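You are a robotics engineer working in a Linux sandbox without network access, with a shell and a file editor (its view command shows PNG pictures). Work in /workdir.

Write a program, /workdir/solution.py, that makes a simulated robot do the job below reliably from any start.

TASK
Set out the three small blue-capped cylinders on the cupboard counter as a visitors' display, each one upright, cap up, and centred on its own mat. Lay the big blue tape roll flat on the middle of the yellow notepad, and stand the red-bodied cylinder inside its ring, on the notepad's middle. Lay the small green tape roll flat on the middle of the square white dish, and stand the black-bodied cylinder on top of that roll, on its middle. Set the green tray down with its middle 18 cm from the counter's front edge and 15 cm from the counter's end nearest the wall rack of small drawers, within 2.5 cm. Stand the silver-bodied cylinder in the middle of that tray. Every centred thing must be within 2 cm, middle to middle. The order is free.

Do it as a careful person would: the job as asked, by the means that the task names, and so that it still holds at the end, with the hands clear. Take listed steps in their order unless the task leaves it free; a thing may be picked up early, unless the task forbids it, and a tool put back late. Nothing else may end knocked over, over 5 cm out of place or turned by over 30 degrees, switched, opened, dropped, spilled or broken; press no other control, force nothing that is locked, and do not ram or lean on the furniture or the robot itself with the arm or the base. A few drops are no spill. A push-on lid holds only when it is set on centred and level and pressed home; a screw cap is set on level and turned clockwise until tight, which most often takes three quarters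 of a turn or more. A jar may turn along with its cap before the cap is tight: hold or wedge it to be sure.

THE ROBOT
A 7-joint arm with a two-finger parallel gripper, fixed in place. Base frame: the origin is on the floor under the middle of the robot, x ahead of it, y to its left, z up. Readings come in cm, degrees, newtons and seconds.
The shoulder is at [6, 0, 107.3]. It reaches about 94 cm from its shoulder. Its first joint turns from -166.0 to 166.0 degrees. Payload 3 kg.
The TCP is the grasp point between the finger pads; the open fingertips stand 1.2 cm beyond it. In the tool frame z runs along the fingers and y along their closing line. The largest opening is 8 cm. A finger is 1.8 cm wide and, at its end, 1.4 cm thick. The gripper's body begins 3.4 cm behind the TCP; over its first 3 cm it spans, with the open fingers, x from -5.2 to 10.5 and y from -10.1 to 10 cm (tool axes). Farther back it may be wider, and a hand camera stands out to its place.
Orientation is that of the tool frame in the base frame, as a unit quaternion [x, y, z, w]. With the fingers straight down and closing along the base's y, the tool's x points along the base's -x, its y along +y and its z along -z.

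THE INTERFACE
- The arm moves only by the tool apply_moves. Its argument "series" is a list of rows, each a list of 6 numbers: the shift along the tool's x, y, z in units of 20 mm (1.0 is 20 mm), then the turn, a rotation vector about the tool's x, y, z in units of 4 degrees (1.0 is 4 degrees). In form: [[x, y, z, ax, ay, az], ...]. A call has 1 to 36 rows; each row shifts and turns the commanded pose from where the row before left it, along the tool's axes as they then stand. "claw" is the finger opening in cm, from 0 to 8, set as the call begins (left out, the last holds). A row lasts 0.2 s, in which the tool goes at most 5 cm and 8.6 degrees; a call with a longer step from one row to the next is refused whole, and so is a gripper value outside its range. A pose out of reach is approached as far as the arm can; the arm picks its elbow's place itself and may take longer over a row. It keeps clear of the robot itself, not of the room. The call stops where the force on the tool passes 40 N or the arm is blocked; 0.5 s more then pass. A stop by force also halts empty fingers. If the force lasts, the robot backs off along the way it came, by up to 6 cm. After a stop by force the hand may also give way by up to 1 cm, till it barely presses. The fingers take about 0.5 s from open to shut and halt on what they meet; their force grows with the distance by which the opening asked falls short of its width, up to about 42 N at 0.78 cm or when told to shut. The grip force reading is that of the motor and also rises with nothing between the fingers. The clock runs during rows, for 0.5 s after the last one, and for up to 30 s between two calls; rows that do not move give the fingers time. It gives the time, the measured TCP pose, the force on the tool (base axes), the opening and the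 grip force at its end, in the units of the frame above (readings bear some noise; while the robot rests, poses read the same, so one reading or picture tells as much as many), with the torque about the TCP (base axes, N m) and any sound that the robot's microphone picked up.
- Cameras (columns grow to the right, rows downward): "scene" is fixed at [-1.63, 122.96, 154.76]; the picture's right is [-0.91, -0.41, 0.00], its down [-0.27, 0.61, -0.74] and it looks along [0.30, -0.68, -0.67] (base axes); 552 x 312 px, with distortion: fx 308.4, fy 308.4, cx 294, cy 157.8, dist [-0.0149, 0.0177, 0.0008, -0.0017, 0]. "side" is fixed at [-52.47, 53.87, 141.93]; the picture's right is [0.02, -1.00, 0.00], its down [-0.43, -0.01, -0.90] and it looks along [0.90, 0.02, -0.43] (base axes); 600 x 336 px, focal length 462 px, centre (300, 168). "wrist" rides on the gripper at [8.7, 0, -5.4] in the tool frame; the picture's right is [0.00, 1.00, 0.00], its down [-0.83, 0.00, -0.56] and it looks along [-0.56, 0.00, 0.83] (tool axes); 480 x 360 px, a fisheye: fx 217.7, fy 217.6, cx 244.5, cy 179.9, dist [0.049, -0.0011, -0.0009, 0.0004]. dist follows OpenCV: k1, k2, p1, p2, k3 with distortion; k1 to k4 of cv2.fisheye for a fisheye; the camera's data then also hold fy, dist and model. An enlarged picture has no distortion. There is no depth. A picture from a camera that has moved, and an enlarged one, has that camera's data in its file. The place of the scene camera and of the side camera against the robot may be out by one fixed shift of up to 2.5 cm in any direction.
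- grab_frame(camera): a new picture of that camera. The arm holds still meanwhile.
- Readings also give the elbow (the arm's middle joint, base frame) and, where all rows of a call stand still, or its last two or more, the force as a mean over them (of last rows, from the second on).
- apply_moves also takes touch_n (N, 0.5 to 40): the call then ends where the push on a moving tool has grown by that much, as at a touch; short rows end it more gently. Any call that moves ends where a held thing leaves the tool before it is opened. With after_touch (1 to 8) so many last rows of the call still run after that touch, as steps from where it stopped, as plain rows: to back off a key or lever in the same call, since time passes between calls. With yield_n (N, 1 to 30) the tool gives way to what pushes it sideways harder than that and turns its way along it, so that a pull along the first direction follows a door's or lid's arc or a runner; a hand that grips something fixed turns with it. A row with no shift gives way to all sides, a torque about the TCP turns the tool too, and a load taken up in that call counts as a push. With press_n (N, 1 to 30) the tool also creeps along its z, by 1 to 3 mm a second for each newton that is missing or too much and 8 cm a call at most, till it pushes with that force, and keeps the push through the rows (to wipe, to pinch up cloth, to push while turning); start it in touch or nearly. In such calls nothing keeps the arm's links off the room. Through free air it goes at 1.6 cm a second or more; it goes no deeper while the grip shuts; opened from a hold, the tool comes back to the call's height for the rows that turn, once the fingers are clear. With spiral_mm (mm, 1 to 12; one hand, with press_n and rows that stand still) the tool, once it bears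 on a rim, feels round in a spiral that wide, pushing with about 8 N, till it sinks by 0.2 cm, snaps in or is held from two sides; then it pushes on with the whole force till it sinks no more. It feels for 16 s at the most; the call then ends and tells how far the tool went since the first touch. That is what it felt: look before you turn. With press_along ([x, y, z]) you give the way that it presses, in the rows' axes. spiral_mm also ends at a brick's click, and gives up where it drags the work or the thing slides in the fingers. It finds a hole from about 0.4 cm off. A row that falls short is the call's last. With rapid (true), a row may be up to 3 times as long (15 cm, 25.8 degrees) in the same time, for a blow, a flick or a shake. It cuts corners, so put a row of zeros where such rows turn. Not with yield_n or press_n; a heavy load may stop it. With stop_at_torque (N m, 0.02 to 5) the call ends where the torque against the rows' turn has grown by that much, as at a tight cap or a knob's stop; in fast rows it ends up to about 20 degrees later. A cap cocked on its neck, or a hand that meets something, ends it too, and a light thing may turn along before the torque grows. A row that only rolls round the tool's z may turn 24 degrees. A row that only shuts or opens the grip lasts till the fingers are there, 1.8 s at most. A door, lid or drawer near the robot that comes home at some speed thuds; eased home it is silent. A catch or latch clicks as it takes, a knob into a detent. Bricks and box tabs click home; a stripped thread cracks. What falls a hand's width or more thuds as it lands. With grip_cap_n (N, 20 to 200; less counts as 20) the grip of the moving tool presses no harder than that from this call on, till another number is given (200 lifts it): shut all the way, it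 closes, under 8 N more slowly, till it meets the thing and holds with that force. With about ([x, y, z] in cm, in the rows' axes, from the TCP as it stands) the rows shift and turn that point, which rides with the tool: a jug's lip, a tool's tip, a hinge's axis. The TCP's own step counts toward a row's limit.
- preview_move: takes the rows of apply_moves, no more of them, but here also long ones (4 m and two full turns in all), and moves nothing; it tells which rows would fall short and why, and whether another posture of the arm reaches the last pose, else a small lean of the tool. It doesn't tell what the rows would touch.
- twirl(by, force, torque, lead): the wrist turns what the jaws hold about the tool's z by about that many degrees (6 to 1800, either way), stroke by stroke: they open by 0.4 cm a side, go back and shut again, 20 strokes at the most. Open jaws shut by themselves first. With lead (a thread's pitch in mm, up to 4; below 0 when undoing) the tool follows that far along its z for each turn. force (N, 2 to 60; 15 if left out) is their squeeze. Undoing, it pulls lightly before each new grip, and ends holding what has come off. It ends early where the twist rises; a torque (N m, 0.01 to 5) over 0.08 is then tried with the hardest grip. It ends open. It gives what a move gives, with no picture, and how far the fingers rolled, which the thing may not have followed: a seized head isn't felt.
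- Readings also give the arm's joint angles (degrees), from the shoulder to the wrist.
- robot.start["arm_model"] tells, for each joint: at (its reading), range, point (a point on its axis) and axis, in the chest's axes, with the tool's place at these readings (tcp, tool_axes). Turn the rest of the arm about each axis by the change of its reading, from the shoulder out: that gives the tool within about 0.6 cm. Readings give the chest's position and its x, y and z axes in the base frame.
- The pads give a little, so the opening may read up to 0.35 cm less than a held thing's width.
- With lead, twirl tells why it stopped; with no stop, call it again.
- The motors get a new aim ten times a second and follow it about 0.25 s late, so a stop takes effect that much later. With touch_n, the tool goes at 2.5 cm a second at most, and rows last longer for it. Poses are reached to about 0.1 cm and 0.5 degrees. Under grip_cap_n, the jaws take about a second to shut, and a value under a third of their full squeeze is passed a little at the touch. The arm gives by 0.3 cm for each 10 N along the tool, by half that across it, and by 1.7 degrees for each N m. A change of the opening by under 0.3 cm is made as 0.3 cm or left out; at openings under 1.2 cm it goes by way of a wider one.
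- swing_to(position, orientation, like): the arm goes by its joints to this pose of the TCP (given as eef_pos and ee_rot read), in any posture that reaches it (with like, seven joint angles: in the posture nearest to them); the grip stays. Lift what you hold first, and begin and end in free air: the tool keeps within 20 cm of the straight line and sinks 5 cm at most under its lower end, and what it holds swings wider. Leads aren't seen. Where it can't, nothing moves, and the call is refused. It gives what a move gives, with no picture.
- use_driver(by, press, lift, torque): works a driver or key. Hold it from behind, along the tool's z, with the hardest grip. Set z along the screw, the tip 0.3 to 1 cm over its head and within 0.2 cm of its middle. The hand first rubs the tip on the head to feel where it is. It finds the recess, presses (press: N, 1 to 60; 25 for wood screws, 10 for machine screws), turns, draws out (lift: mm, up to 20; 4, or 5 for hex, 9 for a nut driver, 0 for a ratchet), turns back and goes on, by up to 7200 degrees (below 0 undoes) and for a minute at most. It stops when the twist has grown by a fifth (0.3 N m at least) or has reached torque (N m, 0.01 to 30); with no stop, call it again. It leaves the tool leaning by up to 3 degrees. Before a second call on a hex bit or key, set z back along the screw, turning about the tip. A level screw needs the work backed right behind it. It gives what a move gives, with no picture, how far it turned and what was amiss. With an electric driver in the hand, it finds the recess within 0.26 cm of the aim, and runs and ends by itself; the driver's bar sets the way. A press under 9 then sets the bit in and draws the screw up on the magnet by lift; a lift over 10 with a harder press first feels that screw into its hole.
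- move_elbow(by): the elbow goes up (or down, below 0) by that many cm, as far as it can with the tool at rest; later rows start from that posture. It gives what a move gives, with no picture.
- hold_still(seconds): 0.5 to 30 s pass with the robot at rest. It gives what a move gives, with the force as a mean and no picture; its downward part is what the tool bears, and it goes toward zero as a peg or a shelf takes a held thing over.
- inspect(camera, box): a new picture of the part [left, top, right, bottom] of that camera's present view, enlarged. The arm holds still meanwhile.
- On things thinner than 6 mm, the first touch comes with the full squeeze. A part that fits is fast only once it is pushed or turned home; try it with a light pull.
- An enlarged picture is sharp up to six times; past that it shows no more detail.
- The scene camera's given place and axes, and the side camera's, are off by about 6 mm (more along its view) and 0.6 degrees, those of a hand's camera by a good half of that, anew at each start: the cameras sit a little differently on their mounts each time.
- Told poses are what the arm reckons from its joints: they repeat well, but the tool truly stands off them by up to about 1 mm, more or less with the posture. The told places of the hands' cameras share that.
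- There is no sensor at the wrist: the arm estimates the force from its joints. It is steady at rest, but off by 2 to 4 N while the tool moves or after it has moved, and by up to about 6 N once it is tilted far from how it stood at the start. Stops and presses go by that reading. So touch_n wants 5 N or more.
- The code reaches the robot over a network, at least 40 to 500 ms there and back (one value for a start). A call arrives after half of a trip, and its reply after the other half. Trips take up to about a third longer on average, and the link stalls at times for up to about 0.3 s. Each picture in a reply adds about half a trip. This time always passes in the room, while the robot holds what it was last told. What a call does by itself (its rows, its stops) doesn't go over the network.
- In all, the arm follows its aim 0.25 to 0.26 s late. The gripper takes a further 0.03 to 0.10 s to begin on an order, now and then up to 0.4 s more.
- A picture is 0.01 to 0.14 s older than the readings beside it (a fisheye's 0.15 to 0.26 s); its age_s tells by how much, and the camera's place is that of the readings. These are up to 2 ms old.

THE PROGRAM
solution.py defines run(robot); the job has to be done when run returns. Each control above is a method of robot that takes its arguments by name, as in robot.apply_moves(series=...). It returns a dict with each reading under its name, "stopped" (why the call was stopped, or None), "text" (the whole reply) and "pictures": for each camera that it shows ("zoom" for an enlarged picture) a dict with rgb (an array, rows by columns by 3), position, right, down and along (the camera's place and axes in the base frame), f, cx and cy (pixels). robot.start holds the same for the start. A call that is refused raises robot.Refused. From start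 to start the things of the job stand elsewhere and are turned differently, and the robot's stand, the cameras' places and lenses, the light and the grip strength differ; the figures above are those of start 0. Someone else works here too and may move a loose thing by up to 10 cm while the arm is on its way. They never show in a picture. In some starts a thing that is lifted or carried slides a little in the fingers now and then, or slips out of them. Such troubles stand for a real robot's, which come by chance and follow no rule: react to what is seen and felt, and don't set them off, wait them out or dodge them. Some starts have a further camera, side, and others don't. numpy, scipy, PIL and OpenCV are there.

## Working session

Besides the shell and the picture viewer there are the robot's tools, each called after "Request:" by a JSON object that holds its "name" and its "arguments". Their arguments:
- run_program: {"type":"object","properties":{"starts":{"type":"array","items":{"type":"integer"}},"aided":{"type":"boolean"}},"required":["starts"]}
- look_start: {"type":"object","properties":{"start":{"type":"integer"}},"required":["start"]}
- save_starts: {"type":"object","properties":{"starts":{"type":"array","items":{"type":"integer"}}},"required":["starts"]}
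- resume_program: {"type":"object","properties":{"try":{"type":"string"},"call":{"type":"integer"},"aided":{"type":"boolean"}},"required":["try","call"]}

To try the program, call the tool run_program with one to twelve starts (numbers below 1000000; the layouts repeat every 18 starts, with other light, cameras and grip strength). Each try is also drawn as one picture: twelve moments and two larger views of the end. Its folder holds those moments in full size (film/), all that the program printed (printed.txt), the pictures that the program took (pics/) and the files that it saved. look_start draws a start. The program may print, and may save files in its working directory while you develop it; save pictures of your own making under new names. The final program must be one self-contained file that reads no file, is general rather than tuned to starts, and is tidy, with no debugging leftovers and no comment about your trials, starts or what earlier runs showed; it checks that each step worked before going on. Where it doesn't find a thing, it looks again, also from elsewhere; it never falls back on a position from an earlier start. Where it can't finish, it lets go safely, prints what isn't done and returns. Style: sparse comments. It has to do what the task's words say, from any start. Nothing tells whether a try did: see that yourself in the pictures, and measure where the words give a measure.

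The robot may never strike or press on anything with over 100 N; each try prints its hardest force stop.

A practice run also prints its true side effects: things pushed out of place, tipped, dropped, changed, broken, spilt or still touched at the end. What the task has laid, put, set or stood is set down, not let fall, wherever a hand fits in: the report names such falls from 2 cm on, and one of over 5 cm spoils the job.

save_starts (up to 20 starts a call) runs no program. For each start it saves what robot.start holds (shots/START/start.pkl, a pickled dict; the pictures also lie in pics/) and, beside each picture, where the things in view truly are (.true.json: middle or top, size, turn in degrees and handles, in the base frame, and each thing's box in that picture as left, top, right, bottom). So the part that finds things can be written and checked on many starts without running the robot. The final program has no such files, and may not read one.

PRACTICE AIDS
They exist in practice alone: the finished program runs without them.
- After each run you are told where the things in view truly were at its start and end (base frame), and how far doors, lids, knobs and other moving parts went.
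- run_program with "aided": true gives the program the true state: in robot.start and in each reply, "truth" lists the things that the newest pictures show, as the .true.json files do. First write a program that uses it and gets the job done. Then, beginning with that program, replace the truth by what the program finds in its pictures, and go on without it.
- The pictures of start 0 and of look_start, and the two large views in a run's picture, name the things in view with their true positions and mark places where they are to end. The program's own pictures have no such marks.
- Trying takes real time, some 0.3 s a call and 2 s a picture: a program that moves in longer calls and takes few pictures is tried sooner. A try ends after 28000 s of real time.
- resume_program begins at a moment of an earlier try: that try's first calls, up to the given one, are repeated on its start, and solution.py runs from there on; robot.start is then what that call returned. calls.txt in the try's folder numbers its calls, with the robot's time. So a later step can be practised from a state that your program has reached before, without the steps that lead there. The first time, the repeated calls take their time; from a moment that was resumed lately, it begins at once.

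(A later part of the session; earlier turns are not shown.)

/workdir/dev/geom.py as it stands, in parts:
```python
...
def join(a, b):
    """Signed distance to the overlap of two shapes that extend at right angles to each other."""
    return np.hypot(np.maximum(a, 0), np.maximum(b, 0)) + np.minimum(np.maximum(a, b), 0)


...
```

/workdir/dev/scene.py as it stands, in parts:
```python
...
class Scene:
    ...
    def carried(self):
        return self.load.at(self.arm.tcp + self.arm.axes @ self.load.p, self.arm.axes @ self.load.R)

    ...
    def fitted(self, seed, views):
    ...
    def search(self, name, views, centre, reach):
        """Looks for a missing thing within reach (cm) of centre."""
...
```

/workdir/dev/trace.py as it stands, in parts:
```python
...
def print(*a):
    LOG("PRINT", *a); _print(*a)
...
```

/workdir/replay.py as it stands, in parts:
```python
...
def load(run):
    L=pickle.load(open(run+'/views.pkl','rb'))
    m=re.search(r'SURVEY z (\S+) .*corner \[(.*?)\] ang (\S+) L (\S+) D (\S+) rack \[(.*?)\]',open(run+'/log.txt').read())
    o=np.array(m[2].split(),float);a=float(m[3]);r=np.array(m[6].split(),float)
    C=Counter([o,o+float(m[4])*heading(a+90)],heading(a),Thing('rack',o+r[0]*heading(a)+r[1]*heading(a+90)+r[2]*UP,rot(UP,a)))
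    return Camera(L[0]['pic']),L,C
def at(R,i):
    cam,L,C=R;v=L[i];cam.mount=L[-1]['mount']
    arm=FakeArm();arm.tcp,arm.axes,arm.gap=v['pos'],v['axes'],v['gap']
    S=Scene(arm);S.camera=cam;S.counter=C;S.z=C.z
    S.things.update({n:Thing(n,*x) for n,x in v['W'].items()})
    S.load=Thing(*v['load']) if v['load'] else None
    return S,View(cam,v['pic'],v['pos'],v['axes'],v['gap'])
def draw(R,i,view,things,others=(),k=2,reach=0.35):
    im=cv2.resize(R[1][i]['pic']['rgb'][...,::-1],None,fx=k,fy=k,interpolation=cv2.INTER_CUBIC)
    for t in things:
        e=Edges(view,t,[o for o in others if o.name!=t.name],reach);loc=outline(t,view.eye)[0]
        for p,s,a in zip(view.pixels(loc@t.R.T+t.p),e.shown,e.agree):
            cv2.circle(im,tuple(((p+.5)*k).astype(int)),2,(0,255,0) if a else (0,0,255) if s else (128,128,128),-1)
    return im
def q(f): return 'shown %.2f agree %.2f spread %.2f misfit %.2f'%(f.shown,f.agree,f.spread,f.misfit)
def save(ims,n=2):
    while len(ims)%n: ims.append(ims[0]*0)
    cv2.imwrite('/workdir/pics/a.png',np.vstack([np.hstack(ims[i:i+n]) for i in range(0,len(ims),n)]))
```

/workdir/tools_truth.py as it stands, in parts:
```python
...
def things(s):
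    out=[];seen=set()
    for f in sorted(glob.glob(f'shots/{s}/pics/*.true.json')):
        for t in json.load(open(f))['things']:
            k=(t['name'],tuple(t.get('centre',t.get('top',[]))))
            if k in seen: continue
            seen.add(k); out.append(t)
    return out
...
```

View /workdir/pics/a.png

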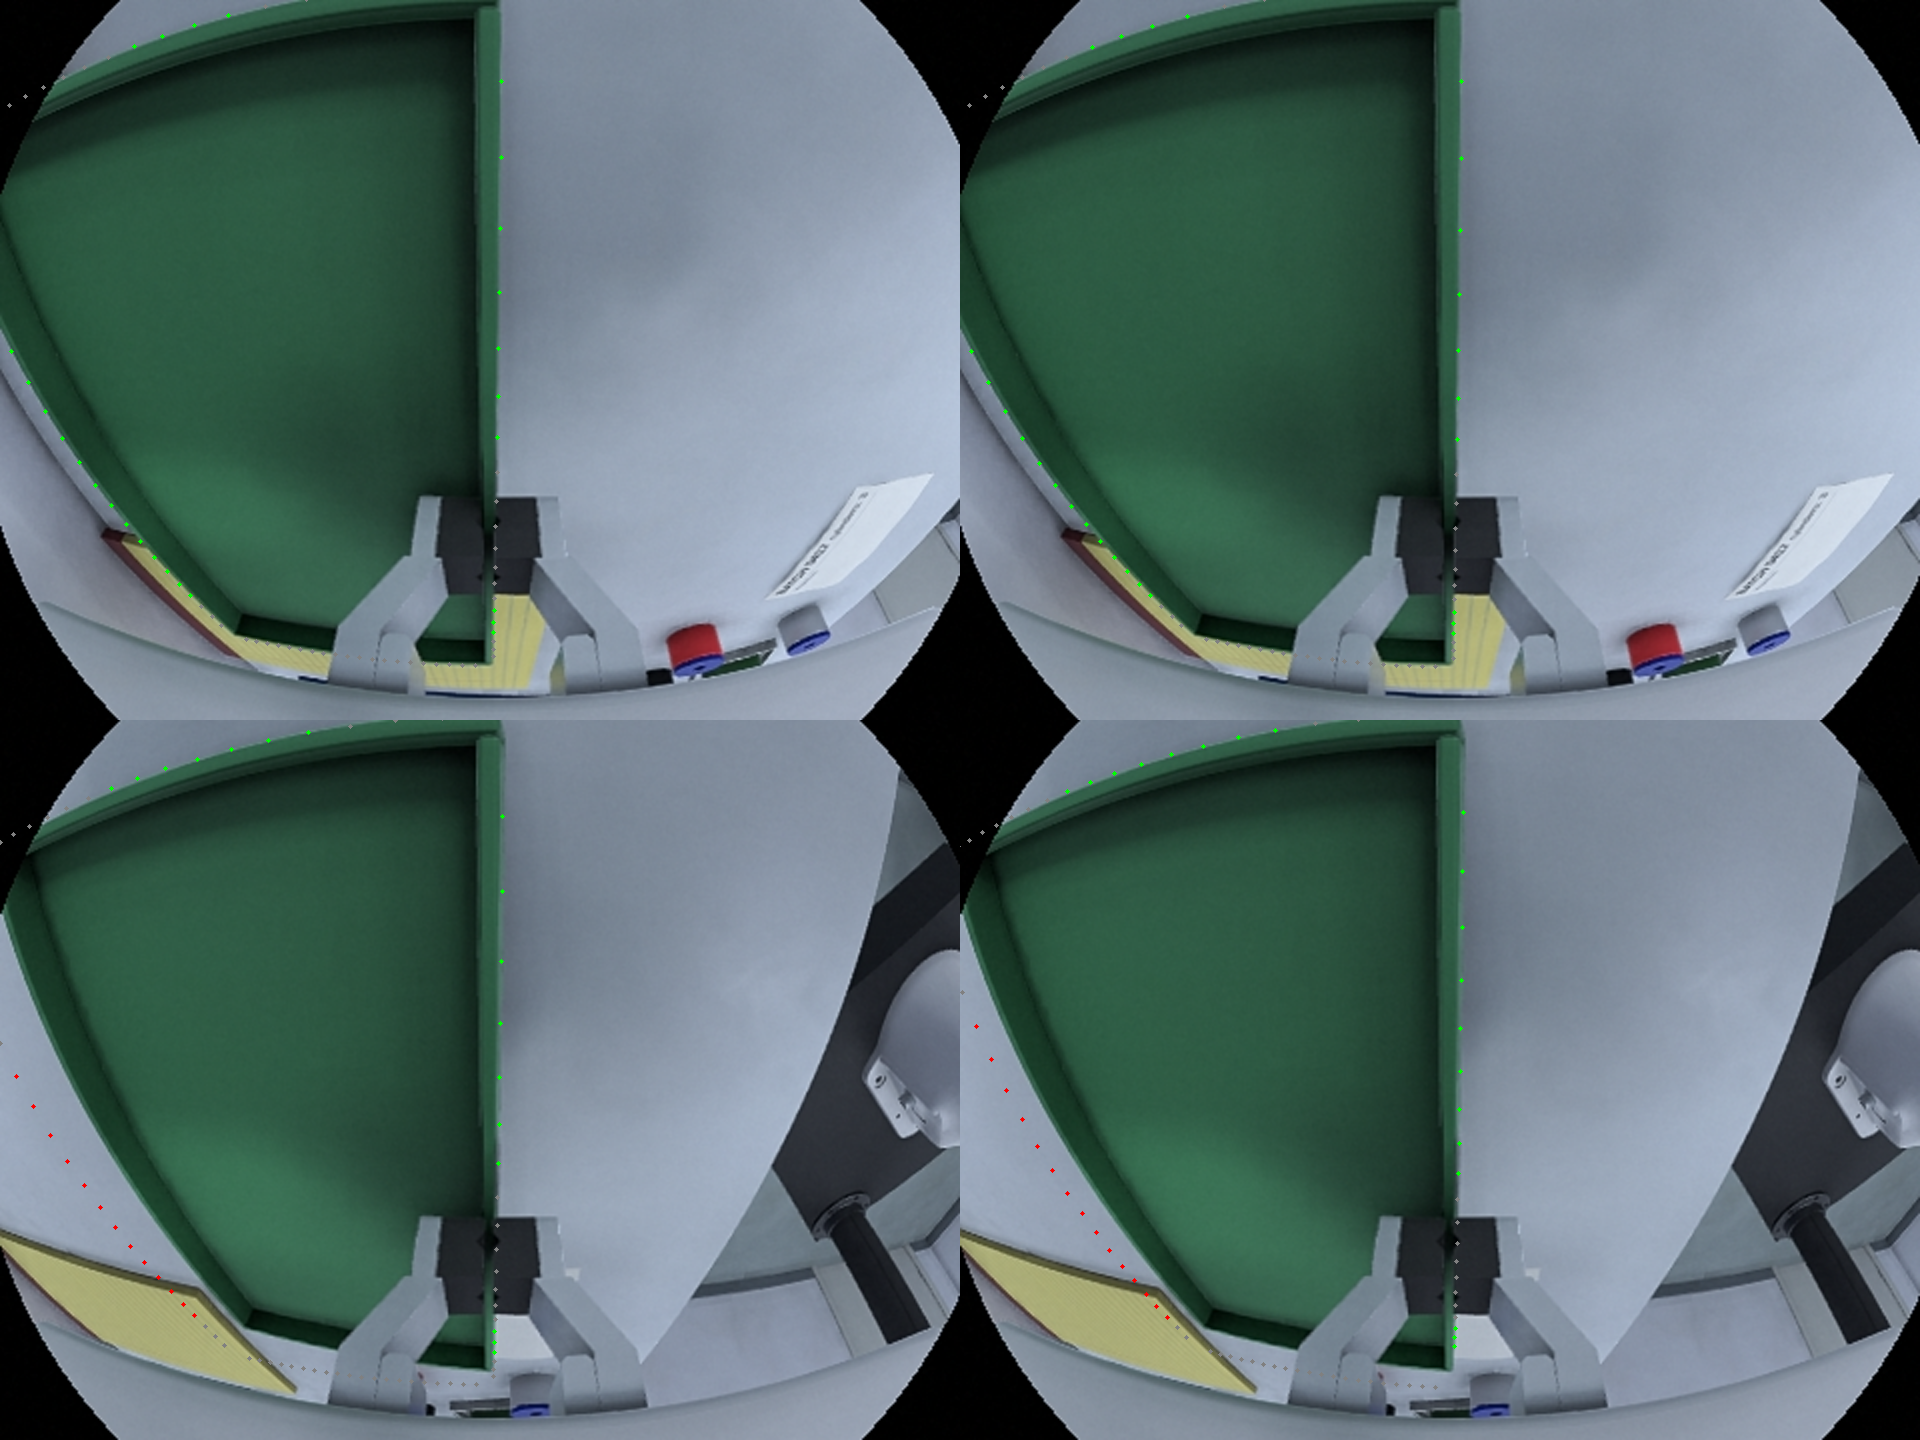

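```bash
cd /workdir; cat > summ.py <<'E'
import sys,re,glob
for d in sorted(sum((glob.glob(a) for a in sys.argv[1:]),[])):
    out=[];look=None;t=None
    for l in open(d+'/log.txt'):
        l=l.rstrip()
        m=re.match(r'  look (\d+) t (\S+)',l)
        if m: look,t=int(m[1]),m[2];continue
        if l.startswith('SURVEY'):
            m=re.search(r'SURVEY z (\S+) .*corner \[(.*?)\] ang (\S+) L (\S+) D (\S+) rack \[(.*?)\]',l);out.append('S z%s L%s D%s'%(m[1],m[4],m[5]))
        elif l.startswith('PLACED'): out.append('%s=%s'%(l.split()[1],l.split()[3]))
        elif l.startswith('PRINT') and 'set out' not in l: out.append('@%d<%s>'%(look,l[6:].replace('Trying again: ','')[:60]))
        elif 'LOSE' in l: out.append('@%d LOSE %s'%(look,l.split()[1]))
        elif 'load False' in l: out.append('@%d load?'%look)
        elif 'lower False' in l: out.append('@%d lower?'%look)
        elif l.startswith('INSPECT'): out.append('I')
        elif l.startswith('CPU') or l.startswith('Trace'): out.append(l)
        elif l.startswith('       swing'): out.append('sw')
        elif l.startswith('    fit') and '->' in l:
            m=re.search(r'fit (\w+) \[(.*?)\] -> \[(.*?)\] shown (\S+) agree (\S+) spread (\S+)',l)
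            a,b=[list(map(float,m[k].split())) for k in (2,3)];dd=((a[0]-b[0])**2+(a[1]-b[1])**2)**.5
            if look>7 and dd>1.2 and float(m[5])>=.7 and float(m[6])<.35: out.append('@%d %s moved %.1f'%(look,m[1],dd))
    print(d.split('/')[-1],'looks',look,'t',t,'|',' '.join(out))
E
python summ.py 'runs/01[01]*'
```

```text
010_start18 looks 47 t 274.7 | sw S z89.55 L91.8 D62.4 roll=0.09 tray=0.81 silver=0.16 red=0.10 ring=1.10 black=0.06 @44 LOSE red I CPU 12.0
011_start100 looks 47 t 289.6 | sw S z89.54 L92.0 D62.4 roll=0.10 tray=0.75 sw silver=0.20 red=0.22 ring=1.00 black=0.15 @44 LOSE red I CPU 12.4
011_start101 looks 50 t 272.5 | sw S z89.59 L91.9 D62.4 roll=0.16 @16<the green tray slipped out of the fingers.> tray=0.74 silver=0.14 red=0.34 ring=1.13 @44 load? black=0.31 I CPU 12.3
011_start102 looks 49 t 287.0 | sw S z89.60 L91.6 D62.4 roll=0.07 sw tray=0.87 sw @21<the silver cylinder slipped out of the fingers.> silver=0.20 red=0.29 ring=1.08 black=0.30 I CPU 12.3
011_start103 looks 55 t 327.4 | sw S z89.59 L91.8 D62.4 roll=0.14 tray=0.75 silver=0.21 @29<the red cylinder slipped out of the fingers.> red=0.12 ring=1.13 @44<the black cylinder slipped out of the fingers.> black=0.25 @52 LOSE red I CPU 13.5
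011_start104 looks 50 t 286.5 | sw S z89.54 L91.8 D62.4 @9<the green tape roll slipped out of the fingers.> roll=0.10 sw tray=0.81 silver=0.29 red=0.08 sw ring=1.04 black=0.15 @47 LOSE red I CPU 12.4
011_start105 looks 63 t 353.1 | sw S z89.56 L91.6 D62.4 @11 lower? roll=0.17 @18 load? @19 load? @19 lower? @20 load? @21 load? @21 lower? @22 load? @23 load? @23 lower? @24 load? @25 load? @25 lower? @25<the green tray would not go down at its place.> @26 load? @27 load? @27 lower? @28 load? @29 load? @29<Could not put it aside: the green tray slipped out of the fi> tray=0.73 silver=0.22 red=0.04 ring=1.15 black=0.26 I CPU 12.1
```

```bash
cd /workdir; sed -n '/look 10 /,/PLACED roll/p' runs/011_start105/log.txt | cut -c1-175 | sed 's/J \[[^]]*\]//'; cat > t_b.py <<'E'
from replay import *
ims=[]
R=load('runs/010_start18')
for i in (37,44):
    S,view=at(R,i);ims.append(draw(R,i,view,[S.things[n] for n in ('red','ring','pad')],list(S.things.values())))
    print([(n,q(S.fitted(S.things[n],[view]))) for n in ('red','ring','pad')])
R=load('runs/011_start101');S,view=at(R,44);ims.append(draw(R,44,view,[S.carried()]))
R=load('runs/011_start105');S,view=at(R,11);ims.append(draw(R,11,view,[S.carried(),S.things['dish']]))
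save(ims)
E
python t_b.py
```

```text
  look 10 t 61.1
    load True roll [0.06 0.03 2.13] axis [ 0. -0. -1.]
       apply 11 {} [11.01 52.9   6.5 ] yaw 177 tilt 0 gap 5.92  F [-0.5, 1.9, -0.6]  
  look 11 t 64.4
    load True roll [0.08 0.02 2.12] axis [ 0. -0. -1.]
       apply 9 {'touch_n': 7} [10.96 52.91  3.05] yaw 177 tilt 0 gap 5.9  F [-1.1, 0.9, -0.1]  
       apply 17 {'touch_n': 6} [10.93 52.83  3.08] yaw 177 tilt 0 gap 5.9  F [-1.0, 0.3, -0.2] stopped in row 4: the force on the tool changed b
    lower False [ 0.01 -0.03  0.66]
       apply 8 {} [11.   52.89  6.51] yaw 177 tilt 0 gap 5.9  F [-0.8, 0.5, -1.5]  
       apply 7 {} [ 6.83 57.32  6.46] yaw 177 tilt 0 gap 5.9  F [-1.0, -0.9, -0.6]  
  look 12 t 73.4
    load True roll [0.04 0.04 2.79] axis [ 0.01 -0.   -1.  ]
       apply 11 {} [11.03 52.83  7.19] yaw 177 tilt 0 gap 5.9  F [-1.0, 0.3, -0.9]  
  look 13 t 76.6
    load True roll [0.06 0.04 2.8 ] axis [ 0. -0. -1.]
       apply 9 {'touch_n': 7} [10.99 52.8   3.74] yaw 177 tilt 0 gap 5.9  F [0.2, 1.6, -0.4]  
       apply 17 {'touch_n': 6} [11.08 52.89  3.08] yaw 177 tilt 0 gap 5.9  F [-1.2, 0.4, 0.2] stopped in row 10: the force on the tool changed b
    lower True [ 0.02  0.12 -0.02]
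       apply 4 {'claw': 6.9} [11.08 52.89  3.07] yaw 177 tilt 0 gap 6.9  F [-1.2, 0.3, 0.1]  
       apply 7 {} [10.97 52.83  6.87] yaw 177 tilt 0 gap 6.9  F [-0.9, 1.4, -0.7]  
       apply 5 {} [11.04 52.92 10.97] yaw 177 tilt 0 gap 6.9  F [0.0, 0.1, -0.7]  
       apply 4 {'claw': 8} [11.03 53.07 10.97] yaw 177 tilt 0 gap 8.0  F [0.4, 1.1, -1.1]  
  look 14 t 89.2
PLACED roll offset 0.17
[('red', 'shown 1.00 agree 1.00 spread 0.03 misfit 0.27'), ('ring', 'shown 1.00 agree 1.00 spread 0.02 misfit 0.85'), ('pad', 'shown 0.70 agree 1.00 spread 0.04 misfit 0.18')]
[('red', 'shown 0.00 agree 0.00 spread 5.00 misfit 3.00'), ('ring', 'shown 0.44 agree 1.00 spread 0.03 misfit 0.29'), ('pad', 'shown 0.50 agree 1.00 spread 0.04 misfit 0.09')]
```

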